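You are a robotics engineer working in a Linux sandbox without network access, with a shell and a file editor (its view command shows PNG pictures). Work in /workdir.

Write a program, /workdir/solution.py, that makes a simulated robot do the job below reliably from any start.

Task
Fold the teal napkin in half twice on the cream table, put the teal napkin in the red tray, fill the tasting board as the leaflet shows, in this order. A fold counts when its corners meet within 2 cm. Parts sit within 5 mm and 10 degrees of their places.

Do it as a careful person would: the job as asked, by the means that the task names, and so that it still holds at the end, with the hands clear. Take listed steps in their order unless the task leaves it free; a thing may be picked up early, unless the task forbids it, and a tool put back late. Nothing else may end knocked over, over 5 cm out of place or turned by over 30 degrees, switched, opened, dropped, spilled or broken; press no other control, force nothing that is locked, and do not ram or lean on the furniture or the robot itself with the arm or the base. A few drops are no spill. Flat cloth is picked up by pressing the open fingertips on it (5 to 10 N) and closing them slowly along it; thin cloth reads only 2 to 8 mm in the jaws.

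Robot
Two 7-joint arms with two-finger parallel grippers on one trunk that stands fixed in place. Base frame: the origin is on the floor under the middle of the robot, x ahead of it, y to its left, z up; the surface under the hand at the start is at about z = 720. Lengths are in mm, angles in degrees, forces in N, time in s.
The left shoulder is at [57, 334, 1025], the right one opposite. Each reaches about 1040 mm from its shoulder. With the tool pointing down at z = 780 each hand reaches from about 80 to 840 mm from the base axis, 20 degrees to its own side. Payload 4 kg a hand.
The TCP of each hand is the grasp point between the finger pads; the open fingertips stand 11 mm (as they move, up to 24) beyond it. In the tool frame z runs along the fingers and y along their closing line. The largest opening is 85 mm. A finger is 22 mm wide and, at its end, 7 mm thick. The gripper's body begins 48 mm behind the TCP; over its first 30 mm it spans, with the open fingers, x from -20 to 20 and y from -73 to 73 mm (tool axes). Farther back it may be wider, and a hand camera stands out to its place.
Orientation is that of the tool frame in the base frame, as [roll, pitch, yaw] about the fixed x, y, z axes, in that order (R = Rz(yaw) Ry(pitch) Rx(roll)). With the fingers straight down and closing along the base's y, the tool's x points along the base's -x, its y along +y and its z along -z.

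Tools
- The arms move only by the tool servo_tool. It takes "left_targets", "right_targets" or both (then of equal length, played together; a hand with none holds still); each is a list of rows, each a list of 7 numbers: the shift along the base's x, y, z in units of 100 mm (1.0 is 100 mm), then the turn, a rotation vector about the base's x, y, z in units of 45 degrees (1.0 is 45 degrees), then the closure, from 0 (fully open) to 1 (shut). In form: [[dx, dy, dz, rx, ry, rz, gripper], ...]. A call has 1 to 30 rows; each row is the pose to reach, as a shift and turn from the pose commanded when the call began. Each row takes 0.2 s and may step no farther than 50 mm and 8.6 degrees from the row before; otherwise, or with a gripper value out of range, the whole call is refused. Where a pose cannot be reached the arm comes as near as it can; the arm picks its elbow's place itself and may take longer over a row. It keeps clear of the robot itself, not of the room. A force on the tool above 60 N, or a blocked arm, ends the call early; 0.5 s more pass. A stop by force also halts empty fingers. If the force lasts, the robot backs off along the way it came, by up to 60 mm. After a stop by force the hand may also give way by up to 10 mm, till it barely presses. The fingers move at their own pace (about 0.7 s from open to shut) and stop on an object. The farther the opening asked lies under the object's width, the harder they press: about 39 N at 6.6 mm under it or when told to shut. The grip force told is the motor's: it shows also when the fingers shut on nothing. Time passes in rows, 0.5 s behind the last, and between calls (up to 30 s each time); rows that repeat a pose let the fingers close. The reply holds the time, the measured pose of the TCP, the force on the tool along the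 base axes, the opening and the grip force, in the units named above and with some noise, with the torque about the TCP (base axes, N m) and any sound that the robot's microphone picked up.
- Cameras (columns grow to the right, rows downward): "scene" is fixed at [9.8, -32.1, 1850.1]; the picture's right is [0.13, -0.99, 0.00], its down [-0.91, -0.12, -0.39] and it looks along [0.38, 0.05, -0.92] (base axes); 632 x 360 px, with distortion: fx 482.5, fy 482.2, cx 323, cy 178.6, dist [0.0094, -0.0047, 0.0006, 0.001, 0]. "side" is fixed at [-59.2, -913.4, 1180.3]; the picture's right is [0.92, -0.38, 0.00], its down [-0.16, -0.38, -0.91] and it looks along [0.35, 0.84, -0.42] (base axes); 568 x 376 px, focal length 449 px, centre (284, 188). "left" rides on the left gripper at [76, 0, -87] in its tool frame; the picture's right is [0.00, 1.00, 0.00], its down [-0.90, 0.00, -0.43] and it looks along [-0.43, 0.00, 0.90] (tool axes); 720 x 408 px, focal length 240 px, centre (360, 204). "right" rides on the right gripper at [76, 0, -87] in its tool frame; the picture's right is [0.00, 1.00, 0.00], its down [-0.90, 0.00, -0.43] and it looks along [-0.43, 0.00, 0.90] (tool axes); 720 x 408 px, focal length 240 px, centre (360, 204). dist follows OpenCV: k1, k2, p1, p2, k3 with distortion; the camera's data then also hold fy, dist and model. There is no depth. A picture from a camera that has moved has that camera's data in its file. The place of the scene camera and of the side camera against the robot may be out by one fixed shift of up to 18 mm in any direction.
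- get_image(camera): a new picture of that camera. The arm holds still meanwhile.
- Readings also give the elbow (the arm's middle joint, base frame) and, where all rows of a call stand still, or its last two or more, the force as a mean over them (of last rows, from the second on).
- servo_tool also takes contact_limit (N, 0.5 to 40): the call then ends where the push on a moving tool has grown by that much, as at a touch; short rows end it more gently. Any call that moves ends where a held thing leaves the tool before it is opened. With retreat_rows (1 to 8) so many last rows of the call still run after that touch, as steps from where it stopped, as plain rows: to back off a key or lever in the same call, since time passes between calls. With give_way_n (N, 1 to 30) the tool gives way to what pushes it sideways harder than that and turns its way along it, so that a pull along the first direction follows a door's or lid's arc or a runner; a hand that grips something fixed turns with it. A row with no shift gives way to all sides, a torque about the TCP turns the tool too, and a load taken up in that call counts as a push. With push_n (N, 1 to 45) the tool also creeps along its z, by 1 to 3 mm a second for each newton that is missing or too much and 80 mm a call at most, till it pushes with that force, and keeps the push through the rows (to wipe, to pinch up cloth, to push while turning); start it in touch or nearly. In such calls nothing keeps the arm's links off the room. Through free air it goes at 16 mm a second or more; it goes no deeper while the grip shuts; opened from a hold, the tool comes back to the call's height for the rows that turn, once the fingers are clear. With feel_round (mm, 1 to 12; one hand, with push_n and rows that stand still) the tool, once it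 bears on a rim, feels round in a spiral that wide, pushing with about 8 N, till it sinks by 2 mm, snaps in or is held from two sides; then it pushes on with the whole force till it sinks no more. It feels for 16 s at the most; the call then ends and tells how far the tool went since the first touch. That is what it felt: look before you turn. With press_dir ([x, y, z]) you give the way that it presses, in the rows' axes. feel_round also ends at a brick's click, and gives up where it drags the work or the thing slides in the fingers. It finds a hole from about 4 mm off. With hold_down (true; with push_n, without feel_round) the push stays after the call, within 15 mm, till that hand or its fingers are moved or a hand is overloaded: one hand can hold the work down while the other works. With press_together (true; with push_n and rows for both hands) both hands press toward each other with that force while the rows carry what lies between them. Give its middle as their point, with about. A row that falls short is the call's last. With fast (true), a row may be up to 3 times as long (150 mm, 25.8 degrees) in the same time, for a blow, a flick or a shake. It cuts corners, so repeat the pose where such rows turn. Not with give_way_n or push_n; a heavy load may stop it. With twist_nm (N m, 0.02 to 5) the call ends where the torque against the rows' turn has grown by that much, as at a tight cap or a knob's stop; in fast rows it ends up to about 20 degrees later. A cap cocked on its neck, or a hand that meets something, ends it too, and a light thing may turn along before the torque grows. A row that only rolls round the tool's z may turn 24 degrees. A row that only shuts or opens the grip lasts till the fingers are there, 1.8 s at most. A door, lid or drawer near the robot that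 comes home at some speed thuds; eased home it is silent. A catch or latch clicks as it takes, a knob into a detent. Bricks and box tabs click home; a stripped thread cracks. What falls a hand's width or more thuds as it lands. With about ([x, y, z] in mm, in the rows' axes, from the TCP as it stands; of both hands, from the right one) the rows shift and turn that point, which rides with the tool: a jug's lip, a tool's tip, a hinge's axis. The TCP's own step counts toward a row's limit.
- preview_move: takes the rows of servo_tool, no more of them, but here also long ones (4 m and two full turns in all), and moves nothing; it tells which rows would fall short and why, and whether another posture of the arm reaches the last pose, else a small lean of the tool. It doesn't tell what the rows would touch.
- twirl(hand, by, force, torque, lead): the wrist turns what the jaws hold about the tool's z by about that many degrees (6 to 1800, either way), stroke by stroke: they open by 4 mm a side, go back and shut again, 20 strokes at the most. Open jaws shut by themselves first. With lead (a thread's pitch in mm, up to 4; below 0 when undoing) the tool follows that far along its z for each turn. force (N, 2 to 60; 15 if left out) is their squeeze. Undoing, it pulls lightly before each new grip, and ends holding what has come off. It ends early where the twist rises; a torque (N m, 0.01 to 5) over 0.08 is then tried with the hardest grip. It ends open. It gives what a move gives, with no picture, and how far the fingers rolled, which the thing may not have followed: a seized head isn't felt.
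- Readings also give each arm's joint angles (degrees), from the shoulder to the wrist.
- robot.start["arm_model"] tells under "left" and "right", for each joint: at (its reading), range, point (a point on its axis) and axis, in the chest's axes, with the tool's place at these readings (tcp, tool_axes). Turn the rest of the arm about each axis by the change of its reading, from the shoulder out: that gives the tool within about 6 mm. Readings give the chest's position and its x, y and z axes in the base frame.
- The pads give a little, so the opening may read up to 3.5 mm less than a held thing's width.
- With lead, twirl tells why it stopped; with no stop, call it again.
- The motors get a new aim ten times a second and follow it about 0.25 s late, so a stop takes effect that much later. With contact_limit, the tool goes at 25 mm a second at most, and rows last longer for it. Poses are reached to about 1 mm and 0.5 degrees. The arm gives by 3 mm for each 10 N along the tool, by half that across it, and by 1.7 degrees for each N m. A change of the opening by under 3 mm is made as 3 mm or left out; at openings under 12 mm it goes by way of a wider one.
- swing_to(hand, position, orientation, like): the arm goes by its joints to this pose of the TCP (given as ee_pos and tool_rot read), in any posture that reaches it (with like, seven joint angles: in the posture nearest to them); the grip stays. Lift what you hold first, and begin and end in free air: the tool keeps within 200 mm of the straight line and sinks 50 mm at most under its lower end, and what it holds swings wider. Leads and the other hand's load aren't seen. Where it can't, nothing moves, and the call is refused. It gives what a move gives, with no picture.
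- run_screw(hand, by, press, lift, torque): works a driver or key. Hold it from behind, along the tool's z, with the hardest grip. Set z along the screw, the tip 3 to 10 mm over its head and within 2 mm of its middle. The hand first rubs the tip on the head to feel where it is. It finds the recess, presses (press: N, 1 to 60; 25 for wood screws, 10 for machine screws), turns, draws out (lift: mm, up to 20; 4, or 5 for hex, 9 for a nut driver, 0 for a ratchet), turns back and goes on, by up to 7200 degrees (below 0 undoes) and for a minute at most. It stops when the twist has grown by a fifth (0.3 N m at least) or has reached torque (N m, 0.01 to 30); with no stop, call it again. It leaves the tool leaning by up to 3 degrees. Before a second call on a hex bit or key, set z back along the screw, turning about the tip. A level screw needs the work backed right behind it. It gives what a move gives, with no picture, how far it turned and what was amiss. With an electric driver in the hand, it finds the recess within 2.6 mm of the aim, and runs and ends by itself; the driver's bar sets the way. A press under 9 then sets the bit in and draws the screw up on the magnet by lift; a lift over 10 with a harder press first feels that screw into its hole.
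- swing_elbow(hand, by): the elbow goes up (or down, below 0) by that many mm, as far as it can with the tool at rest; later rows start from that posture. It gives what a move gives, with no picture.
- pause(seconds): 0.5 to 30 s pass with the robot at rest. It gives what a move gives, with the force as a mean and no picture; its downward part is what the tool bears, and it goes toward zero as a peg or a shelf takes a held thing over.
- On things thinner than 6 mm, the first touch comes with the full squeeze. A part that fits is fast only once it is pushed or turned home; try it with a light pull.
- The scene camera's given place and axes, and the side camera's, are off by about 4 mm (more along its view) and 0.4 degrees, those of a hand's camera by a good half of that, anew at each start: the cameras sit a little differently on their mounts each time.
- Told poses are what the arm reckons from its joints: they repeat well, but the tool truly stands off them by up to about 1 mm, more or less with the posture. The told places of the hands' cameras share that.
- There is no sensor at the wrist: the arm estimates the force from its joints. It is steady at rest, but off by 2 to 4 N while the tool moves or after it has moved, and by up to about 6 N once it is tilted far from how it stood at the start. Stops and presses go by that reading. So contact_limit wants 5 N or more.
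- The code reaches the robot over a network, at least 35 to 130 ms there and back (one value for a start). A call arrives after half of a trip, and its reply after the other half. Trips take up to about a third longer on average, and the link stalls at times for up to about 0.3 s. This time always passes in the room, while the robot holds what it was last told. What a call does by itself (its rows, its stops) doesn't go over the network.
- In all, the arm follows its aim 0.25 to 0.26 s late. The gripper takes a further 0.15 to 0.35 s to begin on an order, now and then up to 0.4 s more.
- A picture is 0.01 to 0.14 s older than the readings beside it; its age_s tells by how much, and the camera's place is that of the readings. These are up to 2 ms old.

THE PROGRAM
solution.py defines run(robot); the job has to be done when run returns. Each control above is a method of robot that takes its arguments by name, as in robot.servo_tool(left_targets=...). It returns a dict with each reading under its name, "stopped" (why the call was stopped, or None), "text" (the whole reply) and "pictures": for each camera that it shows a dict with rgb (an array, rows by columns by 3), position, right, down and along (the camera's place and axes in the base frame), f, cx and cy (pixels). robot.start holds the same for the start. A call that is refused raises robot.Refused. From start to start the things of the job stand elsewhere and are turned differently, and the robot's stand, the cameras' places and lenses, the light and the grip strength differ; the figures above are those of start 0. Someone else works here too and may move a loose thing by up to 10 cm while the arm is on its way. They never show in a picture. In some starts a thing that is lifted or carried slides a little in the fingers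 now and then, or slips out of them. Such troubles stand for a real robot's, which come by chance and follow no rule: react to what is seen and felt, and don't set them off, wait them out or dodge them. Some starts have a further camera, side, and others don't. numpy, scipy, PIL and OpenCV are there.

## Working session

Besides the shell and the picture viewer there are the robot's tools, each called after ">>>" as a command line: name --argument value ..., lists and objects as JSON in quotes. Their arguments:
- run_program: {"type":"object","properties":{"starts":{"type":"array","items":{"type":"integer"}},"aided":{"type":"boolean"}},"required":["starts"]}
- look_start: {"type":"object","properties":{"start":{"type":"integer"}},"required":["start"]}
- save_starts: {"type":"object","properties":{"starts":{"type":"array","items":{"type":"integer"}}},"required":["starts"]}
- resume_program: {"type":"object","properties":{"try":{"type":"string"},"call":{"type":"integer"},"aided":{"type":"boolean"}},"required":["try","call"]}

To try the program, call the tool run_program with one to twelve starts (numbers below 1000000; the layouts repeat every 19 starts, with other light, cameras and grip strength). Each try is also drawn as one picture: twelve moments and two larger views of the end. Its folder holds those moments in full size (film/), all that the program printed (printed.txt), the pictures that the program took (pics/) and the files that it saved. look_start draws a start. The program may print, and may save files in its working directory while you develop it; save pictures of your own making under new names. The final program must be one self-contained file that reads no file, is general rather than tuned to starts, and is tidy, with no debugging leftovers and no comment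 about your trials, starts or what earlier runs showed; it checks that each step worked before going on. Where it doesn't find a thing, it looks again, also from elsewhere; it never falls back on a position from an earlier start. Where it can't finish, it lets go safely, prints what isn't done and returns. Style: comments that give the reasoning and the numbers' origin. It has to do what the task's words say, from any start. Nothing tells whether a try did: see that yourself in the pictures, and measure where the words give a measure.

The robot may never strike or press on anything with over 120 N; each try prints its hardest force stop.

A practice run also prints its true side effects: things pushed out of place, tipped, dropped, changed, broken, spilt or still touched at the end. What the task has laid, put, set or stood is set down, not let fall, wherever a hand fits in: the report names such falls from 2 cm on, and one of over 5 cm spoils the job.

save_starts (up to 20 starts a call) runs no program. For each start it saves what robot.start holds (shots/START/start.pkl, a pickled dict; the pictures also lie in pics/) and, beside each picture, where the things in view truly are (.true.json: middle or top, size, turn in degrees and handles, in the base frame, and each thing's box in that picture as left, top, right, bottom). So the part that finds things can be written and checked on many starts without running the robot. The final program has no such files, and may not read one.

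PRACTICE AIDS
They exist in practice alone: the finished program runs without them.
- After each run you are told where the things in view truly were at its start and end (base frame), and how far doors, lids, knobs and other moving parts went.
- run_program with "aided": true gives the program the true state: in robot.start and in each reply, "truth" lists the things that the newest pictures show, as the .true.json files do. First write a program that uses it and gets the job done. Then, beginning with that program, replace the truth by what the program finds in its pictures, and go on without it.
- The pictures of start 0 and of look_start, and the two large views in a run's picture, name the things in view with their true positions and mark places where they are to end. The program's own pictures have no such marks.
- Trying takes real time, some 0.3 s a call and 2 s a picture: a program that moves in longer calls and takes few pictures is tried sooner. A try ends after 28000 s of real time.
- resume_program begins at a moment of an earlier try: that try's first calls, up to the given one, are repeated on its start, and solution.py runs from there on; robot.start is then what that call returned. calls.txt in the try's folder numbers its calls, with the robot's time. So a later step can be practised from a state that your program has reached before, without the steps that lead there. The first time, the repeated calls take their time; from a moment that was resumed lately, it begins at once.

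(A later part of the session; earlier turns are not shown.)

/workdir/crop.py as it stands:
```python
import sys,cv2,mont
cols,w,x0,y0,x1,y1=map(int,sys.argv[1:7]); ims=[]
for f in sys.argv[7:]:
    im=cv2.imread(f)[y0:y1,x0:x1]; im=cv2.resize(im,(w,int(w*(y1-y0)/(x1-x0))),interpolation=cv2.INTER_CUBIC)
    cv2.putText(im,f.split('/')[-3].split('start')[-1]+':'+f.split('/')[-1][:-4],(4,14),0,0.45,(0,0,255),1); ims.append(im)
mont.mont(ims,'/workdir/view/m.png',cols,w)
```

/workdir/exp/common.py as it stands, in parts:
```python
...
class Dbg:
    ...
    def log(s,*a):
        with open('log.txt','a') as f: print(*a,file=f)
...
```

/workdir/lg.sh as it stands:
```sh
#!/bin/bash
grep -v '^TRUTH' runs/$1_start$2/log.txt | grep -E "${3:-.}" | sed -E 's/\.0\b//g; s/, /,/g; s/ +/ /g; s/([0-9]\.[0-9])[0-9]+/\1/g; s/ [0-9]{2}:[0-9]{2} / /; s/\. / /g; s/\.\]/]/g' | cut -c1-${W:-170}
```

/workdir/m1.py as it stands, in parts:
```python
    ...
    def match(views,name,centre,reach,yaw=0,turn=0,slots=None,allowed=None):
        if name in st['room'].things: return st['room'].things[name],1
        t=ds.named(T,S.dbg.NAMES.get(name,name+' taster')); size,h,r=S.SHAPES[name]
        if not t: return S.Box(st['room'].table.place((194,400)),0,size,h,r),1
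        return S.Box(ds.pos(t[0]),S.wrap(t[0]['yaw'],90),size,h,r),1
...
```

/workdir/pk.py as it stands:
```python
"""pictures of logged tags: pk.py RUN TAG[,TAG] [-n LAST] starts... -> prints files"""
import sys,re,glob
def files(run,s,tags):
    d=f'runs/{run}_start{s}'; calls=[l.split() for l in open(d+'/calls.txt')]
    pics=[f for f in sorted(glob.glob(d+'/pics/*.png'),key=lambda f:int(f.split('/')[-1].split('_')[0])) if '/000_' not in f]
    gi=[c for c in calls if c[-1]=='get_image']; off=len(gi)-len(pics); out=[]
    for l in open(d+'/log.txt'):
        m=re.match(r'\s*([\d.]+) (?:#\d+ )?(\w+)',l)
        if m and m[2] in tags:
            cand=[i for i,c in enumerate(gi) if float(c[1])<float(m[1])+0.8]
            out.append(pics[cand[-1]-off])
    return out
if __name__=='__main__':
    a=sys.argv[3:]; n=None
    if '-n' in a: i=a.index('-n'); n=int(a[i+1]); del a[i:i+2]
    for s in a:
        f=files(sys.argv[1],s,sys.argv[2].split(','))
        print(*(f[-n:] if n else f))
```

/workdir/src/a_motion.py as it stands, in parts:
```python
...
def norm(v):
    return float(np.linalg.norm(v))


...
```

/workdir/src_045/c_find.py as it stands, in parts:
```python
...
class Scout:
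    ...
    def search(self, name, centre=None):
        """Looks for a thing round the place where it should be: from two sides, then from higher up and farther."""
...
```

>>> run_program --starts '[57,58,59,60,61,62,63,65,66,69,71,74]' --aided true

```text
start 57: the program ran to its end; ended at 479 s after 209 calls; force stops 0; side effects: none; picture: runs/046_start57/film.png
truly, at the start (base frame, mm): teal napkin middle [493.0, -136.0, 740.0], its own corners [[496.0, -26.0, 721.0], [550.0, -143.0, 739.0], [552.0, -195.0, 721.0], [437.0, -163.0, 721.0]], 21% lying open; cream table top [505.0, -100.0, 720.0], turned -90.0 degrees; red tray top [384.0, -403.0, 724.0], turned -84.0 degrees; vanilla taster middle [428.0, 224.0, 750.0], turned 161.0 degrees; wafer roll middle [557.0, 356.0, 762.0], turned -95.0 degrees; gelato spoon middle [547.0, 237.0, 771.0], turned -95.0 degrees; strawberry taster middle [460.0, 82.0, 750.0], turned -44.0 degrees; wafer roll middle [554.0, 317.0, 762.0], turned -95.0 degrees; gelato spoon middle [543.0, 197.0, 771.0], turned -95.0 degrees; chocolate taster middle [466.0, 393.0, 750.0], turned 99.0 degrees; wafer roll middle [550.0, 277.0, 762.0], turned -95.0 degrees; gelato spoon middle [540.0, 157.0, 771.0], turned -95.0 degrees; table number middle [536.0, 117.0, 771.0], turned -95.0 degrees; garnish rack middle [547.0, 237.0, 734.0], turned -95.0 degrees; tasting leaflet middle [699.0, 310.0, 853.0], turned -90.0 degrees; tasting board middle [330.0, 225.0, 730.0], turned -90.0 degrees
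truly, at the end (base frame, mm): teal napkin middle [382.0, -405.0, 728.0], its own corners [[299.0, -342.0, 725.0], [316.0, -351.0, 735.0], [300.0, -334.0, 732.0], [319.0, -316.0, 727.0]], 27% lying open; cream table top [505.0, -100.0, 720.0], turned -90.0 degrees; red tray top [383.0, -402.0, 724.0], turned -84.0 degrees; vanilla taster middle [428.0, 224.0, 750.0], turned 161.0 degrees; wafer roll middle [557.0, 356.0, 762.0], turned -95.0 degrees; gelato spoon middle [547.0, 237.0, 771.0], turned -95.0 degrees; strawberry taster middle [460.0, 82.0, 750.0], turned -44.0 degrees; wafer roll middle [554.0, 317.0, 762.0], turned -95.0 degrees; gelato spoon middle [543.0, 197.0, 771.0], turned -95.0 degrees; chocolate taster middle [466.0, 393.0, 750.0], turned 99.0 degrees; wafer roll middle [550.0, 277.0, 762.0], turned -95.0 degrees; gelato spoon middle [540.0, 157.0, 771.0], turned -95.0 degrees; table number middle [536.0, 117.0, 771.0], turned -95.0 degrees; red tray middle [383.0, -402.0, 730.0], turned -84.0 degrees; tasting board middle [330.0, 225.0, 730.0], turned -90.0 degrees; garnish rack middle [547.0, 237.0, 734.0], turned -95.0 degrees
The job is done.

start 58: the program ran to its end; ended at 446 s after 204 calls; force stops 0; side effects: none; picture: runs/046_start58/film.png
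truly, at the start (base frame, mm): teal napkin middle [507.0, -193.0, 739.0], its own corners [[541.0, -91.0, 721.0], [561.0, -200.0, 721.0], [555.0, -271.0, 724.0], [454.0, -186.0, 720.0]], 20% lying open; cream table top [655.0, -150.0, 720.0], turned -90.0 degrees; red tray top [736.0, -494.0, 724.0], turned -129.0 degrees; vanilla taster middle [578.0, 171.0, 750.0], turned 170.0 degrees; wafer roll middle [680.0, 295.0, 762.0], turned -90.0 degrees; gelato spoon middle [680.0, 175.0, 771.0], turned -90.0 degrees; strawberry taster middle [688.0, -39.0, 750.0], turned -178.0 degrees; wafer roll middle [680.0, 255.0, 762.0], turned -90.0 degrees; gelato spoon middle [680.0, 135.0, 771.0], turned -90.0 degrees; chocolate taster middle [565.0, -16.0, 750.0], turned -111.0 degrees; wafer roll middle [680.0, 215.0, 762.0], turned -90.0 degrees; gelato spoon middle [680.0, 95.0, 771.0], turned -90.0 degrees; table number middle [680.0, 55.0, 771.0], turned -90.0 degrees; tasting board middle [480.0, 175.0, 730.0], turned -90.0 degrees; garnish rack middle [680.0, 175.0, 734.0], turned -90.0 degrees; tasting leaflet middle [849.0, 207.0, 853.0], turned -89.0 degrees
truly, at the end (base frame, mm): teal napkin middle [738.0, -497.0, 727.0], its own corners [[641.0, -511.0, 725.0], [647.0, -506.0, 730.0], [631.0, -510.0, 725.0], [637.0, -487.0, 733.0]], 28% lying open; cream table top [655.0, -150.0, 720.0], turned -90.0 degrees; red tray top [736.0, -494.0, 724.0], turned -129.0 degrees; vanilla taster middle [578.0, 171.0, 750.0], turned 170.0 degrees; wafer roll middle [680.0, 295.0, 762.0], turned -90.0 degrees; gelato spoon middle [680.0, 175.0, 771.0], turned -90.0 degrees; strawberry taster middle [601.0, 354.0, 750.0], turned -106.0 degrees; wafer roll middle [680.0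, 255.0, 762.0], turned -90.0 degrees; gelato spoon middle [680.0, 135.0, 771.0], turned -90.0 degrees; chocolate taster middle [590.0, 264.0, 750.0], turned 116.0 degrees; wafer roll middle [680.0, 215.0, 762.0], turned -90.0 degrees; gelato spoon middle [680.0, 95.0, 771.0], turned -90.0 degrees; table number middle [680.0, 55.0, 771.0], turned -90.0 degrees; tasting board middle [480.0, 175.0, 730.0], turned -90.0 degrees
The job is done.

start 59: the program ran to its end; ended at 471 s after 220 calls; force stops 0; side effects: none; picture: runs/046_start59/film.png
truly, at the start (base frame, mm): teal napkin middle [542.0, -59.0, 744.0], its own corners [[565.0, 52.0, 721.0], [595.0, -68.0, 721.0], [599.0, -140.0, 721.0], [452.0, -46.0, 721.0]], 22% lying open; cream table top [655.0, -50.0, 720.0], turned -90.0 degrees; red tray top [677.0, -361.0, 724.0], turned -80.0 degrees; vanilla taster middle [579.0, 274.0, 750.0], turned -81.0 degrees; wafer roll middle [697.0, 405.0, 762.0], turned -91.0 degrees; gelato spoon middle [695.0, 285.0, 771.0], turned -91.0 degrees; strawberry taster middle [594.0, 84.0, 750.0], turned -123.0 degrees; wafer roll middle [697.0, 365.0, 762.0], turned -91.0 degrees; gelato spoon middle [694.0, 245.0, 771.0], turned -91.0 degrees; chocolate taster middle [579.0, 384.0, 750.0], turned -68.0 degrees; wafer roll middle [696.0, 325.0, 762.0], turned -91.0 degrees; gelato spoon middle [693.0, 205.0, 771.0], turned -91.0 degrees; table number middle [693.0, 165.0, 771.0], turned -91.0 degrees; tasting board middle [480.0, 275.0, 730.0], turned -90.0 degrees; garnish rack middle [695.0, 285.0, 734.0], turned -91.0 degrees
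truly, at the end (base frame, mm): teal napkin middle [675.0, -359.0, 727.0], its own corners [[587.0, -305.0, 725.0], [604.0, -307.0, 730.0], [587.0, -299.0, 741.0], [595.0, -298.0, 734.0]], 27% lying open; cream table top [655.0, -50.0, 720.0], turned -90.0 degrees; red tray top [681.0, -361.0, 724.0], turned -79.0 degrees; vanilla taster middle [579.0, 274.0, 750.0], turned -81.0 degrees; wafer roll middle [697.0, 405.0, 762.0], turned -91.0 degrees; gelato spoon middle [695.0, 285.0, 771.0], turned -91.0 degrees; strawberry taster middle [600.0, 464.0, 750.0], turned -124.0 degrees; wafer roll middle [697.0, 365.0, 762.0], turned -91.0 degrees; gelato spoon middle [694.0, 245.0, 771.0], turned -91.0 degrees; chocolate taster middle [579.0, 384.0, 750.0], turned -68.0 degrees; wafer roll middle [696.0, 325.0, 762.0], turned -91.0 degrees; gelato spoon middle [693.0, 205.0, 771.0], turned -91.0 degrees; table number middle [693.0, 165.0, 771.0], turned -91.0 degrees; tasting board middle [480.0, 275.0, 730.0], turned -90.0 degrees
The job is done.

start 60: the program ran to its end; ended at 427 s after 192 calls; force stops 0; side effects: none; picture: runs/046_start60/film.png
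truly, at the start (base frame, mm): teal napkin middle [469.0, -175.0, 739.0], its own corners [[497.0, -67.0, 723.0], [520.0, -173.0, 721.0], [522.0, -272.0, 721.0], [367.0, -143.0, 721.0]], 25% lying open; cream table top [505.0, -100.0, 720.0], turned -90.0 degrees; red tray top [440.0, -415.0, 724.0], turned -104.0 degrees; vanilla taster middle [439.0, 100.0, 750.0], turned -82.0 degrees; wafer roll middle [549.0, 326.0, 762.0], turned -88.0 degrees; gelato spoon middle [553.0, 206.0, 771.0], turned -88.0 degrees; strawberry taster middle [582.0, -15.0, 750.0], turned -145.0 degrees; wafer roll middle [551.0, 286.0, 762.0], turned -88.0 degrees; gelato spoon middle [554.0, 166.0, 771.0], turned -88.0 degrees; chocolate taster middle [407.0, 409.0, 750.0], turned -86.0 degrees; wafer roll middle [552.0, 246.0, 762.0], turned -88.0 degrees; gelato spoon middle [556.0, 126.0, 771.0], turned -88.0 degrees; table number middle [557.0, 86.0, 771.0], turned -88.0 degrees; garnish rack middle [553.0, 206.0, 734.0], turned -88.0 degrees; tasting leaflet middle [699.0, 294.0, 853.0], turned -91.0 degrees; tasting board middle [330.0, 225.0, 730.0], turned -90.0 degrees
truly, at the end (base frame, mm): teal napkin middle [460.0, -142.0, 722.0], its own corners [[311.0, 19.0, 722.0], [620.0, -5.0, 721.0], [607.0, -298.0, 721.0], [320.0, -285.0, 730.0]], 94% lying open; cream table top [505.0, -100.0, 720.0], turned -90.0 degrees; red tray top [440.0, -484.0, 724.0], turned -104.0 degrees; vanilla taster middle [439.0, 100.0, 750.0], turned -82.0 degrees; wafer roll middle [549.0, 326.0, 762.0], turned -88.0 degrees; gelato spoon middle [553.0, 206.0, 771.0], turned -88.0 degrees; strawberry taster middle [459.0, 184.0, 750.0], turned 178.0 degrees; wafer roll middle [551.0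, 286.0, 762.0], turned -88.0 degrees; gelato spoon middle [554.0, 166.0, 771.0], turned -88.0 degrees; chocolate taster middle [407.0, 409.0, 750.0], turned -86.0 degrees; wafer roll middle [552.0, 246.0, 762.0], turned -88.0 degrees; gelato spoon middle [556.0, 126.0, 771.0], turned -88.0 degrees; table number middle [557.0, 86.0, 771.0], turned -88.0 degrees; tasting board middle [330.0, 225.0, 730.0], turned -90.0 degrees; red tray middle [440.0, -484.0, 730.0], turned -104.0 degrees; garnish rack middle [553.0, 206.0, 734.0], turned -88.0 degrees

start 61: the program ran to its end; ended at 615 s after 244 calls; force stops 0; side effects: none; picture: runs/046_start61/film.png
truly, at the start (base frame, mm): teal napkin middle [445.0, -61.0, 741.0], its own corners [[471.0, 35.0, 724.0], [496.0, -65.0, 721.0], [480.0, -162.0, 721.0], [361.0, -45.0, 721.0]], 24% lying open; cream table top [555.0, 0.0, 720.0], turned -90.0 degrees; red tray top [434.0, -349.0, 724.0], turned -116.0 degrees; vanilla taster middle [483.0, 348.0, 750.0], turned -89.0 degrees; wafer roll middle [597.0, 360.0, 762.0], turned -88.0 degrees; gelato spoon middle [601.0, 240.0, 771.0], turned -88.0 degrees; strawberry taster middle [472.0, 147.0, 750.0], turned 139.0 degrees; wafer roll middle [598.0, 320.0, 762.0], turned -88.0 degrees; gelato spoon middle [602.0, 200.0, 771.0], turned -88.0 degrees; chocolate taster middle [569.0, 456.0, 750.0], turned -1.0 degrees; wafer roll middle [600.0, 280.0, 762.0], turned -88.0 degrees; gelato spoon middle [604.0, 160.0, 771.0], turned -88.0 degrees; table number middle [605.0, 120.0, 771.0], turned -88.0 degrees; tasting leaflet middle [749.0, 410.0, 853.0], turned -90.0 degrees; garnish rack middle [601.0, 240.0, 734.0], turned -88.0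 degrees; tasting board middle [380.0, 325.0, 730.0], turned -90.0 degrees
truly, at the end (base frame, mm): teal napkin middle [432.0, -342.0, 727.0], its own corners [[400.0, -237.0, 727.0], [396.0, -244.0, 726.0], [392.0, -245.0, 725.0], [400.0, -257.0, 733.0]], 27% lying open; cream table top [555.0, 0.0, 720.0], turned -90.0 degrees; red tray top [436.0, -347.0, 724.0], turned -115.0 degrees; vanilla taster middle [483.0, 348.0, 750.0], turned -89.0 degrees; wafer roll middle [597.0, 360.0, 762.0], turned -88.0 degrees; gelato spoon middle [601.0, 240.0, 771.0], turned -88.0 degrees; strawberry taster middle [472.0, 147.0, 750.0], turned 139.0 degrees; wafer roll middle [598.0, 320.0, 762.0], turned -88.0 degrees; gelato spoon middle [602.0, 200.0, 771.0], turned -88.0 degrees; chocolate taster middle [569.0, 456.0, 750.0], turned -1.0 degrees; wafer roll middle [600.0, 280.0, 762.0], turned -88.0 degrees; gelato spoon middle [604.0, 160.0, 771.0], turned -88.0 degrees; table number middle [605.0, 120.0, 771.0], turned -88.0 degrees; tasting board middle [380.0, 325.0, 730.0], turned -90.0 degrees; red tray middle [436.0, -347.0, 730.0], turned -115.0 degrees; garnish rack middle [601.0, 240.0, 734.0], turned -88.0 degrees
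The job is done.

start 62: the program ran to its end; ended at 448 s after 213 calls; force stops 0; side effects: none; picture: runs/046_start62/film.png
truly, at the start (base frame, mm): teal napkin middle [542.0, -125.0, 739.0], its own corners [[556.0, -10.0, 721.0], [589.0, -92.0, 721.0], [606.0, -191.0, 728.0], [436.0, -125.0, 723.0]], 23% lying open; cream table top [555.0, -50.0, 720.0], turned -90.0 degrees; red tray top [421.0, -355.0, 724.0], turned -77.0 degrees; vanilla taster middle [495.0, 397.0, 750.0], turned 45.0 degrees; wafer roll middle [604.0, 402.0, 762.0], turned -94.0 degrees; gelato spoon middle [595.0, 282.0, 771.0], turned -94.0 degrees; strawberry taster middle [423.0, 85.0, 750.0], turned -46.0 degrees; wafer roll middle [601.0, 362.0, 762.0], turned -94.0 degrees; gelato spoon middle [592.0, 243.0, 771.0], turned -94.0 degrees; chocolate taster middle [507.0, 252.0, 750.0], turned -51.0 degrees; wafer roll middle [598.0, 322.0, 762.0], turned -94.0 degrees; gelato spoon middle [590.0, 203.0, 771.0], turned -94.0 degrees; table number middle [587.0, 163.0, 771.0], turned -94.0 degrees; tasting board middle [380.0, 275.0, 730.0], turned -90.0 degrees; garnish rack middle [595.0, 282.0, 734.0], turned -94.0 degrees; red tray middle [421.0, -355.0, 730.0], turned -77.0 degrees
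truly, at the end (base frame, mm): teal napkin middle [421.0, -360.0, 727.0], its own corners [[326.0, -321.0, 725.0], [333.0, -314.0, 729.0], [329.0, -314.0, 728.0], [339.0, -302.0, 729.0]], 26% lying open; cream table top [555.0, -50.0, 720.0], turned -90.0 degrees; red tray top [421.0, -353.0, 724.0], turned -76.0 degrees; vanilla taster middle [495.0, 397.0, 750.0], turned 45.0 degrees; wafer roll middle [604.0, 402.0, 762.0], turned -94.0 degrees; gelato spoon middle [595.0, 282.0, 771.0], turned -94.0 degrees; strawberry taster middle [431.0, 464.0, 750.0], turned -43.0 degrees; wafer roll middle [601.0, 362.0, 762.0], turned -94.0 degrees; gelato spoon middle [592.0, 243.0, 771.0], turned -94.0 degrees; chocolate taster middle [507.0, 252.0, 750.0], turned -51.0 degrees; wafer roll middle [598.0, 322.0, 762.0], turned -94.0 degrees; gelato spoon middle [590.0, 203.0, 771.0], turned -94.0 degrees; table number middle [587.0, 163.0, 771.0], turned -94.0 degrees; tasting board middle [380.0, 275.0, 730.0], turned -90.0 degrees; red tray middle [421.0, -353.0, 730.0], turned -76.0 degrees; garnish rack middle [595.0, 282.0, 734.0], turned -94.0 degrees
The job is done.

start 63: the program ran to its end; ended at 456 s after 205 calls; force stops 0; side effects: none; picture: runs/046_start63/film.png
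truly, at the start (base frame, mm): teal napkin middle [512.0, -33.0, 739.0], its own corners [[510.0, 83.0, 721.0], [570.0, -5.0, 721.0], [580.0, -88.0, 737.0], [467.0, -85.0, 721.0]], 23% lying open; cream table top [555.0, 0.0, 720.0], turned -90.0 degrees; red tray top [622.0, -353.0, 724.0], turned -94.0 degrees; vanilla taster middle [476.0, 358.0, 750.0], turned 22.0 degrees; wafer roll middle [582.0, 487.0, 762.0], turned -84.0 degrees; gelato spoon middle [595.0, 368.0, 771.0], turned -84.0 degrees; strawberry taster middle [643.0, 97.0, 750.0], turned -72.0 degrees; wafer roll middle [586.0, 447.0, 762.0], turned -84.0 degrees; gelato spoon middle [599.0, 328.0, 771.0], turned -84.0 degrees; chocolate taster middle [529.0, 142.0, 750.0], turned -161.0 degrees; wafer roll middle [590.0, 408.0, 762.0], turned -84.0 degrees; gelato spoon middle [603.0, 288.0, 771.0], turned -84.0 degrees; table number middle [608.0, 248.0, 771.0], turned -84.0 degrees; garnish rack middle [595.0, 368.0, 734.0], turned -84.0 degrees; tasting board middle [380.0, 325.0, 730.0], turned -90.0 degrees; tasting leaflet middle [748.0, 409.0, 853.0], turned -90.0 degrees
truly, at the end (base frame, mm): teal napkin middle [393.0, 34.0, 723.0], its own corners [[588.0, 155.0, 721.0], [342.0, 102.0, 721.0], [277.0, -162.0, 738.0], [298.0, 133.0, 727.0]], 51% lying open; cream table top [555.0, 0.0, 720.0], turned -90.0 degrees; red tray top [622.0, -353.0, 724.0], turned -94.0 degrees; vanilla taster middle [476.0, 358.0, 750.0], turned 22.0 degrees; wafer roll middle [582.0, 487.0, 762.0], turned -84.0 degrees; gelato spoon middle [595.0, 368.0, 771.0], turned -84.0 degrees; strawberry taster middle [501.0, 444.0, 750.0], turned -57.0 degrees; wafer roll middle [586.0, 447.0, 762.0],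 turned -84.0 degrees; gelato spoon middle [599.0, 328.0, 771.0], turned -84.0 degrees; chocolate taster middle [510.0, 273.0, 750.0], turned -167.0 degrees; wafer roll middle [590.0, 408.0, 762.0], turned -84.0 degrees; gelato spoon middle [603.0, 288.0, 771.0], turned -84.0 degrees; table number middle [608.0, 248.0, 771.0], turned -84.0 degrees; tasting board middle [380.0, 325.0, 730.0], turned -90.0 degrees; garnish rack middle [595.0, 368.0, 734.0], turned -84.0 degrees; red tray middle [622.0, -353.0, 730.0], turned -94.0 degrees

start 65: the program ran to its end; ended at 397 s after 173 calls; force stops 0; side effects: none; picture: runs/046_start65/film.png
truly, at the start (base frame, mm): teal napkin middle [394.0, -148.0, 742.0], its own corners [[457.0, -63.0, 721.0], [450.0, -171.0, 724.0], [417.0, -238.0, 721.0], [328.0, -117.0, 721.0]], 23% lying open; cream table top [505.0, -100.0, 720.0], turned -90.0 degrees; red tray top [481.0, -381.0, 724.0], turned -81.0 degrees; vanilla taster middle [403.0, 419.0, 750.0], turned -80.0 degrees; wafer roll middle [536.0, 368.0, 762.0], turned -92.0 degrees; gelato spoon middle [533.0, 248.0, 771.0], turned -92.0 degrees; strawberry taster middle [500.0, 51.0, 750.0], turned -150.0 degrees; wafer roll middle [535.0, 328.0, 762.0], turned -92.0 degrees; gelato spoon middle [531.0, 208.0, 771.0], turned -92.0 degrees; chocolate taster middle [425.0, 99.0, 750.0], turned 90.0 degrees; wafer roll middle [534.0, 288.0, 762.0], turned -92.0 degrees; gelato spoon middle [530.0, 168.0, 771.0], turned -92.0 degrees; table number middle [529.0, 128.0, 771.0], turned -92.0 degrees; tasting leaflet middle [683.0, 290.0, 853.0], turned -89.0 degrees; garnish rack middle [533.0, 248.0, 734.0], turned -92.0 degrees;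 tasting board middle [330.0, 225.0, 730.0], turned -90.0 degrees
truly, at the end (base frame, mm): teal napkin middle [427.0, -148.0, 725.0], its own corners [[390.0, 59.0, 727.0], [365.0, -101.0, 721.0], [495.0, -359.0, 747.0], [276.0, -179.0, 739.0]], 62% lying open; cream table top [505.0, -100.0, 720.0], turned -90.0 degrees; red tray top [482.0, -471.0, 724.0], turned -81.0 degrees; vanilla taster middle [403.0, 419.0, 750.0], turned -80.0 degrees; wafer roll middle [536.0, 368.0, 762.0], turned -92.0 degrees; gelato spoon middle [533.0, 248.0, 771.0], turned -92.0 degrees; strawberry taster middle [440.0, 194.0, 750.0], turned -108.0 degrees; wafer roll middle [535.0, 328.0, 762.0], turned -92.0 degrees; gelato spoon middle [531.0, 208.0, 771.0], turned -92.0 degrees; chocolate taster middle [425.0, 99.0, 750.0], turned 90.0 degrees; wafer roll middle [534.0, 288.0, 762.0], turned -92.0 degrees; gelato spoon middle [530.0, 168.0, 771.0], turned -92.0 degrees; table number middle [529.0, 128.0, 771.0], turned -92.0 degrees; tasting board middle [330.0, 225.0, 730.0], turned -90.0 degrees; red tray middle [482.0, -471.0, 730.0], turned -81.0 degrees; garnish rack middle [533.0, 248.0, 734.0], turned -92.0 degrees

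start 66: the program ran to its end; ended at 581 s after 268 calls; force stops 0; side effects: none; picture: runs/046_start66/film.png
truly, at the start (base frame, mm): teal napkin middle [564.0, -63.0, 738.0], its own corners [[582.0, 51.0, 721.0], [622.0, -64.0, 721.0], [626.0, -126.0, 726.0], [488.0, -85.0, 721.0]], 24% lying open; cream table top [655.0, 0.0, 720.0], turned -90.0 degrees; red tray top [573.0, -335.0, 724.0], turned -121.0 degrees; vanilla taster middle [674.0, 479.0, 750.0], turned 95.0 degrees; wafer roll middle [686.0, 402.0, 762.0], turned -85.0 degrees; gelato spoon middle [696.0, 283.0, 771.0], turned -85.0 degrees; strawberry taster middle [552.0, 82.0, 750.0], turned -87.0 degrees; wafer roll middle [689.0, 362.0, 762.0], turned -85.0 degrees; gelato spoon middle [699.0, 243.0, 771.0], turned -85.0 degrees; chocolate taster middle [575.0, 420.0, 750.0], turned -98.0 degrees; wafer roll middle [693.0, 323.0, 762.0], turned -85.0 degrees; gelato spoon middle [702.0, 203.0, 771.0], turned -85.0 degrees; table number middle [706.0, 163.0, 771.0], turned -85.0 degrees; tasting leaflet middle [849.0, 410.0, 853.0], turned -90.0 degrees; tasting board middle [480.0, 325.0, 730.0], turned -90.0 degrees; garnish rack middle [696.0, 283.0, 734.0], turned -85.0 degrees
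truly, at the end (base frame, mm): teal napkin middle [581.0, -341.0, 728.0], its own corners [[574.0, -237.0, 727.0], [569.0, -236.0, 725.0], [558.0, -248.0, 731.0], [586.0, -239.0, 725.0]], 27% lying open; cream table top [655.0, 0.0, 720.0], turned -90.0 degrees; red tray top [577.0, -338.0, 724.0], turned -121.0 degrees; vanilla taster middle [674.0, 479.0, 750.0], turned 95.0 degrees; wafer roll middle [686.0, 402.0, 762.0], turned -85.0 degrees; gelato spoon middle [696.0, 283.0, 771.0], turned -85.0 degrees; strawberry taster middle [589.0, 224.0, 750.0], turned -91.0 degrees; wafer roll middle [689.0, 362.0, 762.0], turned -85.0 degrees; gelato spoon middle [699.0, 243.0, 771.0], turned -85.0 degrees; chocolate taster middle [575.0, 420.0, 750.0], turned -98.0 degrees; wafer roll middle [693.0, 323.0, 762.0], turned -85.0 degrees; gelato spoon middle [702.0, 203.0, 771.0], turned -85.0 degrees; table number middle [706.0, 163.0, 771.0], turned -85.0 degrees; tasting board middle [480.0, 325.0, 730.0], turned -90.0 degrees; red tray middle [577.0, -338.0, 730.0], turned -121.0 degrees
The job is done.

start 69: the program ran to its end; ended at 401 s after 181 calls; force stops 0; side effects: none; picture: runs/046_start69/film.png
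truly, at the start (base frame, mm): teal napkin middle [441.0, 6.0, 739.0], its own corners [[462.0, 109.0, 721.0], [499.0, -1.0, 721.0], [499.0, -73.0, 721.0], [361.0, -4.0, 721.0]], 22% lying open; cream table top [505.0, 0.0, 720.0], turned -90.0 degrees; red tray top [534.0, -298.0, 724.0], turned -87.0 degrees; vanilla taster middle [425.0, 345.0, 750.0], turned -78.0 degrees; wafer roll middle [535.0, 415.0, 762.0], turned -85.0 degrees; gelato spoon middle [544.0, 296.0, 771.0], turned -85.0 degrees; strawberry taster middle [442.0, 240.0, 750.0], turned 10.0 degrees; wafer roll middle [538.0, 376.0, 762.0], turned -85.0 degrees; gelato spoon middle [547.0, 256.0, 771.0], turned -85.0 degrees; chocolate taster middle [433.0, 520.0, 750.0], turned -49.0 degrees; wafer roll middle [541.0, 336.0, 762.0], turned -85.0 degrees; gelato spoon middle [550.0, 216.0, 771.0], turned -85.0 degrees; table number middle [554.0, 176.0, 771.0], turned -85.0 degrees; tasting leaflet middle [695.0, 423.0, 853.0], turned -90.0 degrees; red tray middle [534.0, -298.0, 730.0], turned -87.0 degrees; garnish rack middle [544.0, 296.0, 734.0], turned -85.0 degrees
truly, at the end (base frame, mm): teal napkin middle [458.0, -64.0, 723.0], its own corners [[602.0, 91.0, 721.0], [289.0, 70.0, 721.0], [322.0, -148.0, 721.0], [607.0, -209.0, 721.0]], 87% lying open; cream table top [505.0, 0.0, 720.0], turned -90.0 degrees; red tray top [537.0, -379.0, 724.0], turned -87.0 degrees; vanilla taster middle [425.0, 345.0, 750.0], turned -78.0 degrees; wafer roll middle [535.0, 415.0, 762.0], turned -85.0 degrees; gelato spoon middle [544.0, 296.0, 771.0], turned -85.0 degrees; strawberry taster middle [442.0, 240.0, 750.0], turned 10.0 degrees; wafer roll middle [538.0, 376.0, 762.0], turned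 -85.0 degrees; gelato spoon middle [547.0, 256.0, 771.0], turned -85.0 degrees; chocolate taster middle [433.0, 520.0, 750.0], turned -49.0 degrees; wafer roll middle [541.0, 336.0, 762.0], turned -85.0 degrees; gelato spoon middle [550.0, 216.0, 771.0], turned -85.0 degrees; table number middle [554.0, 176.0, 771.0], turned -85.0 degrees; tasting board middle [330.0, 325.0, 730.0], turned -90.0 degrees; garnish rack middle [544.0, 296.0, 734.0], turned -85.0 degrees; red tray middle [537.0, -379.0, 730.0], turned -87.0 degrees

start 71: the program ran to its end; ended at 575 s after 252 calls; force stops 0; side effects: none; picture: runs/046_start71/film.png
truly, at the start (base frame, mm): teal napkin middle [423.0, -102.0, 739.0], its own corners [[463.0, -1.0, 722.0], [467.0, -107.0, 721.0], [434.0, -214.0, 721.0], [340.0, -65.0, 721.0]], 23% lying open; cream table top [505.0, -100.0, 720.0], turned -90.0 degrees; red tray top [465.0, -477.0, 724.0], turned -106.0 degrees; vanilla taster middle [472.0, 372.0, 750.0], turned -89.0 degrees; wafer roll middle [551.0, 352.0, 762.0], turned -92.0 degrees; gelato spoon middle [547.0, 232.0, 771.0], turned -92.0 degrees; strawberry taster middle [467.0, 100.0, 750.0], turned -32.0 degrees; wafer roll middle [550.0, 312.0, 762.0], turned -92.0 degrees; gelato spoon middle [546.0, 192.0, 771.0], turned -92.0 degrees; chocolate taster middle [441.0, 265.0, 750.0], turned 2.0 degrees; wafer roll middle [549.0, 272.0, 762.0], turned -92.0 degrees; gelato spoon middle [545.0, 152.0, 771.0], turned -92.0 degrees; table number middle [544.0, 112.0, 771.0], turned -92.0 degrees; garnish rack middle [547.0, 232.0, 734.0], turned -92.0 degrees; tasting leaflet middle [694.0, 302.0, 853.0], turned -90.0 degrees; tasting board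 middle [330.0, 225.0, 730.0], turned -90.0 degrees
truly, at the end (base frame, mm): teal napkin middle [464.0, -489.0, 728.0], its own corners [[417.0, -393.0, 725.0], [451.0, -374.0, 725.0], [416.0, -405.0, 726.0], [411.0, -410.0, 726.0]], 28% lying open; cream table top [505.0, -100.0, 720.0], turned -90.0 degrees; red tray top [465.0, -477.0, 724.0], turned -106.0 degrees; vanilla taster middle [472.0, 372.0, 750.0], turned -89.0 degrees; wafer roll middle [551.0, 352.0, 762.0], turned -92.0 degrees; gelato spoon middle [547.0, 232.0, 771.0], turned -92.0 degrees; strawberry taster middle [467.0, 100.0, 750.0], turned -32.0 degrees; wafer roll middle [550.0, 312.0, 762.0], turned -92.0 degrees; gelato spoon middle [546.0, 192.0, 771.0], turned -92.0 degrees; chocolate taster middle [441.0, 265.0, 750.0], turned 2.0 degrees; wafer roll middle [549.0, 272.0, 762.0], turned -92.0 degrees; gelato spoon middle [545.0, 152.0, 771.0], turned -92.0 degrees; table number middle [544.0, 112.0, 771.0], turned -92.0 degrees; tasting board middle [330.0, 225.0, 730.0], turned -90.0 degrees; red tray middle [465.0, -477.0, 730.0], turned -106.0 degrees; garnish rack middle [547.0, 232.0, 734.0], turned -92.0 degrees
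The job is done.

start 74: the program ran to its end; ended at 625 s after 285 calls; force stops 0; side effects: none; picture: runs/046_start74/film.png
truly, at the start (base frame, mm): teal napkin middle [605.0, -165.0, 740.0], its own corners [[636.0, -47.0, 721.0], [671.0, -148.0, 721.0], [661.0, -231.0, 721.0], [495.0, -160.0, 722.0]], 23% lying open; cream table top [655.0, -150.0, 720.0], turned -90.0 degrees; red tray top [627.0, -420.0, 724.0], turned -102.0 degrees; vanilla taster middle [593.0, 200.0, 750.0], turned -117.0 degrees; wafer roll middle [690.0, 302.0, 762.0], turned -86.0 degrees; gelato spoon middle [698.0, 182.0, 771.0], turned -86.0 degrees; strawberry taster middle [601.0, 11.0, 750.0], turned 69.0 degrees; wafer roll middle [692.0, 262.0, 762.0], turned -86.0 degrees; gelato spoon middle [701.0, 142.0, 771.0], turned -86.0 degrees; chocolate taster middle [604.0, 341.0, 750.0], turned -65.0 degrees; wafer roll middle [695.0, 222.0, 762.0], turned -86.0 degrees; gelato spoon middle [704.0, 103.0, 771.0], turned -86.0 degrees; table number middle [707.0, 63.0, 771.0], turned -86.0 degrees; tasting board middle [480.0, 175.0, 730.0], turned -90.0 degrees; garnish rack middle [698.0, 182.0, 734.0], turned -86.0 degrees; red tray middle [627.0, -420.0, 730.0], turned -102.0 degrees
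truly, at the end (base frame, mm): teal napkin middle [620.0, -427.0, 727.0], its own corners [[565.0, -352.0, 732.0], [575.0, -358.0, 737.0], [548.0, -344.0, 728.0], [564.0, -325.0, 725.0]], 29% lying open; cream table top [655.0, -150.0, 720.0], turned -90.0 degrees; red tray top [629.0, -419.0, 724.0], turned -102.0 degrees; vanilla taster middle [593.0, 200.0, 750.0], turned -117.0 degrees; wafer roll middle [690.0, 302.0, 762.0], turned -86.0 degrees; gelato spoon middle [698.0, 182.0, 771.0], turned -86.0 degrees; strawberry taster middle [610.0, 115.0, 750.0], turned 79.0 degrees; wafer roll middle [692.0, 262.0, 762.0], turned -86.0 degrees; gelato spoon middle [701.0, 142.0, 771.0], turned -86.0 degrees; chocolate taster middle [604.0, 341.0, 750.0], turned -65.0 degrees; wafer roll middle [695.0, 222.0, 762.0], turned -86.0 degrees; gelato spoon middle [704.0, 103.0, 771.0], turned -86.0 degrees; table number middle [707.0, 63.0, 771.0], turned -86.0 degrees; tasting board middle [480.0, 175.0, 730.0], turned -90.0 degrees; red tray middle [629.0, -419.0, 730.0], turned -102.0 degrees
The job is done.
```

```bash
cd /workdir && cat > fs.py <<'E'
"""fs.py RUN starts: compact story of the folds"""
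import sys,re,ast,numpy as np,itertools
run=sys.argv[1]
import glob
starts=sys.argv[2:] or sorted([d.split('start')[-1] for d in glob.glob(f'runs/{run}_start*')],key=int)
for s in starts:
    out=[]; on=False; L=open(f'runs/{run}_start{s}/log.txt').read().split('\n'); n=0
    for i,l in enumerate(L):
        if l.startswith('FLAT'): on=True; out.append('\n  F'+l.split()[1].split('.')[0]); n=0
        if not on: continue
        m=re.match(r'\s*([\d.]+) #\d+ (\w+) (\[\[.*\]\]) d .* top ([\d.]+)',l)
        if m:
            o=np.array(ast.literal_eval(m[3])); D=sorted(np.linalg.norm(o[a]-o[b]) for a,b in itertools.combinations(range(4),2))
            v=f'{D[-1]:.0f}' if D[-1]<120 else (f'{D[0]:.0f},{D[1]:.0f}' if D[1]<120 else 'flat')
            z=''
            if m[2]=='hang': z='z'+'/'.join(str(k) for k in o[:,2]-o[:,2].min())
            if m[2]=='pinched' and D[1]<120: z='L%.0f/%.0f'%tuple(d for d in (np.linalg.norm(o[a]-o[(a+1)%4]) for a in range(4)) if d>120)
            if m[2]=='look':
                r=re.search(r'\[\s*([\d.]+)\s+([\d.]+)\s*\]',L[i+1]); z=f'[{float(r[1]):.0f}x{float(r[2]):.0f}]t{int(float(m[4]))-720}' if r else ''
            if m[2] not in('dipped','staged','END') and v!='flat': out.append(f'{m[2][:4]} {v}{z}')
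            if m[2]=='dragged' and D[-1]>120: out.append('\n   ')
        elif re.match(r'\s+(pinched|again|lifted|l \d)',l): out.append(re.sub(r'\s+',' ',l.strip()).replace('pinched ','P').replace('again ','A').replace('lifted ','U').replace('l ','').replace(' r ','|'))
        elif l.startswith(('SETB','GIVE','STOP','TEXT')): out.append(l[:60])
        elif l.startswith('DONE folding'): out.append('\n   ')
        elif 'pinch right' in l: out.append('p'+l.split(' w ')[1].split()[0])
    print(s,*out)
E
python3 fs.py 046
```

```text
57 
  F246 P6.0/3|5.2/3 A2.4/6|2.4/5 A2.0/21|2.0/22 U2.0/22|2.0/22 hang 10,14z6/8/2/0 2.0/22|2.0/22 drag 7,9 
    look 7,9[313x157]t10 crea 7,9 look 6,8[156x312]t9 P3.2/20|3.6/4 A3.2/19|2.8/22 pinc 5,11L248/257 U3.2/20|2.8/21 hang 39z20/28/20/0 3.2/20|2.8/22 drag 33 look 32[159x171]t21 look 32[172x155]t21 
    look 32[172x156]t21 look 33[157x174]t21 A85.2/0|3.6/3 A85.2/0|2.0/21 p2.0 spin 35 draw 37 look 35[156x174]t27
58 
  F257 P2.0/36|2.0/36 U2.0/36|2.0/37 hang 10,20z8/7/0/5 2.0/37|2.0/36 drag 4,10 
    look 4,10[161x314]t11 crea 4,10 look 4,11[161x315]t12 P2.4/36|2.7/36 pinc 5,12L245/250 U2.4/36|2.7/36 hang 32z17/22/17/0 2.4/36|2.7/36 drag 27 look 27[160x168]t18 look 27[160x170]t18 
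    look 27[159x169]t18 look 28[159x171]t18 p1.7 spin 30 draw 29 look 26[161x173]t25
59 
  F248 P2.1/35|6.3/4 A2.1/35|4.4/6 A2.1/35|2.1/12 U2.1/35|2.1/12 hang 12,16z3/8/0/5 2.1/34|2.1/12 drag 5,11 
    look 5,11[161x318]t11 crea 5,12 look 5,12[160x316]t12 P2.7/27|2.7/26 pinc 7,10L244/241 U2.7/27|2.7/26 hang 37z2/6/2/0 2.7/27|2.7/26 drag 14 look 14[160x164]t12 look 14[161x161]t13 
    look 14[160x163]t13 look 14[160x161]t13 A85.3/0|2.1/20 p2.1 spin 16 draw 28 look 21[160x164]t31
60
61 
  F362 P1.9/22|5.3/2 A1.9/21|2.5/4 A1.9/22|1.9/22 U1.9/22|1.9/21 hang 10,23z2/0/3/17 1.9/22|1.9/22 drag 6,10 
    look 7,11[314x160]t14 crea 7,11 look 7,10[159x311]t12 P2.8/20|6.5/4 A2.8/20|5.3/4 A2.8/20|5.9/2 A2.8/19|4.3/6 pinc 6,9L254/253 U2.8/19|3.7/5 hang 22z0/7/5/14 2.8/20|3.7/4 drag 11 look 12[156x165]t29 look 12[156x163]t20 
    look 12[157x163]t20 look 12[164x158]t20 A84.9/0|2.5/5 A84.9/0|1.9/22 p1.9 spin 21 draw 27 look 22[164x155]t25
62 
  F233 P2.0/27|2.0/30 U2.0/27|2.0/30 hang 7,16z8/6/0/1 2.0/28|2.0/30 drag 2,8 
    look 2,8[312x156]t9 crea 2,8 look 2,9[156x312]t9 P3.6/7|3.2/19 A2.8/30|3.2/18 pinc 5,9L243/253 U2.8/30|3.2/18 hang 29z16/23/17/0 2.8/30|3.2/18 drag 27 look 27[158x166]t25 look 27[156x166]t20 
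    look 27[166x155]t20 look 27[157x167]t20 A85.2/0|7.6/11 A85.2/0|3.2/30 p2.8 spin 27 draw 22 look 22[154x163]t25
63
65
66 
  F362 P4.3/4|2.0/38 A2.9/9|2.0/36 A2.3/37|2.0/37 U2.3/37|2.0/37 hang 13,43z2/0/18/16 2.0/37|2.0/36 drag 7,11 
    look 7,10[316x156]t38 crea 7,10 look 6,10[157x312]t19 P8.4/17|3.2/37 A2.9/15|3.2/37 pinc 6,6L234/236 U2.9/15|3.2/37 hang 20z0/0/7/1 2.9/14|3.2/37 drag 10 look 11[159x159]t25 look 22[161x160]t31 
    look 22[161x160]t31 look 23[162x161]t31 p1.7 spin 33 draw 37 look 32[164x156]t27
69
71 
  F382 P2.1/41|2.1/41 U2.1/41|2.1/41 hang 18,30z10/3/0/12 2.1/40|2.1/41 drag 6,8 
    look 6,8[316x159]t10 crea 6,8 look 8,8[159x316]t10 P2.3/30|2.7/40 pinc 4,10L246/242 U2.3/30|2.7/41 hang 44z32/0/32/37 2.3/30|2.3/41 drag 44 look 43[159x183]t28 look 43[158x184]t27 
    look 43[183x159]t27 look 44[184x160]t27 A84.8/0|2.7/14 p2.7 spin 45 draw 52 look 54[191x160]t26
74 
  F409 P2.0/40|2.0/40 U2.0/41|2.0/40 hang 11,21z4/9/7/0 2.0/40|2.0/39 drag 4,8 
    look 4,8[315x158]t9 crea 4,8 look 5,8[158x313]t9 P10.0/40|2.9/40 A10.8/39|2.9/40 A10.4/37|2.9/40 A8.8/34|2.9/39 pinc 7,7L241/247 U8.1/32|2.9/40 hang 38z25/32/22/0 8.1/31|2.9/40 drag 30 look 30[170x170]t17 look 31[171x170]t16 
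    look 31[170x170]t16 look 31[171x172]t17 p1.6 spin 39 draw 43 look 36[174x171]t21
```

```bash
cd /workdir && for s in 57 58 62 71 74 59; do echo == $s; W=120 ./lg.sh 046 $s 'pinched \[|hang|dipped|dragged' | tail -4 | sed 's/ d .*//' ; done; python3 crop.py 4 480 180 30 540 330 $(python3 pk.py 046 pinched,hang,dipped,dragged -n 4 57 62 71)
```

```text
== 57
354.4 #150 pinched [[573,-236,727],[325,-227,728],[325,-230,724],[582,-234,721]]
361 #153 hang [[176,-234,769],[142,-230,777],[149,-232,769],[165,-215,749]]
363.6 #155 dipped [[183,-234,620],[151,-239,643],[159,-236,626],[177,-216,599]]
369 #157 dragged [[365,-237,721],[359,-231,732],[356,-234,727],[341,-215,723]]
== 58
345.8 #157 pinched [[640,-247,731],[395,-244,724],[396,-248,721],[646,-247,721]]
351.8 #160 hang [[305,-246,772],[274,-252,777],[280,-255,772],[287,-234,755]]
354.4 #162 dipped [[305,-246,620],[273,-253,626],[280,-256,621],[292,-234,603]]
359.1 #164 dragged [[423,-250,721],[418,-252,726],[415,-254,721],[404,-233,729]]
== 62
328.5 #154 pinched [[573,-153,727],[330,-140,722],[326,-142,721],[579,-151,721]]
334.9 #157 hang [[204,-147,771],[186,-145,778],[185,-148,772],[187,-130,755]]
337.5 #159 dipped [[209,-148,620],[184,-146,627],[186,-149,620],[189,-130,602]]
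342.5 #161 dragged [[366,-150,721],[361,-146,723],[359,-148,722],[347,-132,726]]
== 71
472.3 #204 pinched [[565,-220,729],[572,-217,722],[326,-210,721],[324,-206,721]]
479.1 #207 hang [[181,-215,769],[180,-185,737],[176,-210,769],[169,-202,774]]
481.8 #209 dipped [[177,-209,618],[175,-158,603],[161,-168,635],[140,-206,751]]
487.1 #211 dragged [[363,-219,721],[329,-191,721],[360,-216,721],[356,-211,721]]
== 74
510.9 #228 pinched [[402,-238,721],[401,-240,728],[640,-269,723],[647,-269,724]]
517.3 #231 hang [[290,-250,773],[284,-251,780],[298,-269,770],[305,-255,748]]
520.1 #233 dipped [[287,-250,622],[281,-252,629],[295,-269,619],[302,-255,597]]
524.7 #235 dragged [[424,-252,725],[426,-251,733],[421,-272,724],[400,-260,721]]
== 59
353.1 #162 pinched [[637,-142,731],[393,-137,723],[396,-143,723],[637,-143,721]]
359.2 #165 hang [[310,-140,772],[275,-142,776],[273,-143,772],[293,-134,770]]
361.9 #167 dipped [[309,-141,621],[273,-143,625],[273,-144,621],[292,-135,619]]
366.4 #169 dragged [[417,-143,721],[412,-142,731],[410,-144,732],[410,-133,727]]
```

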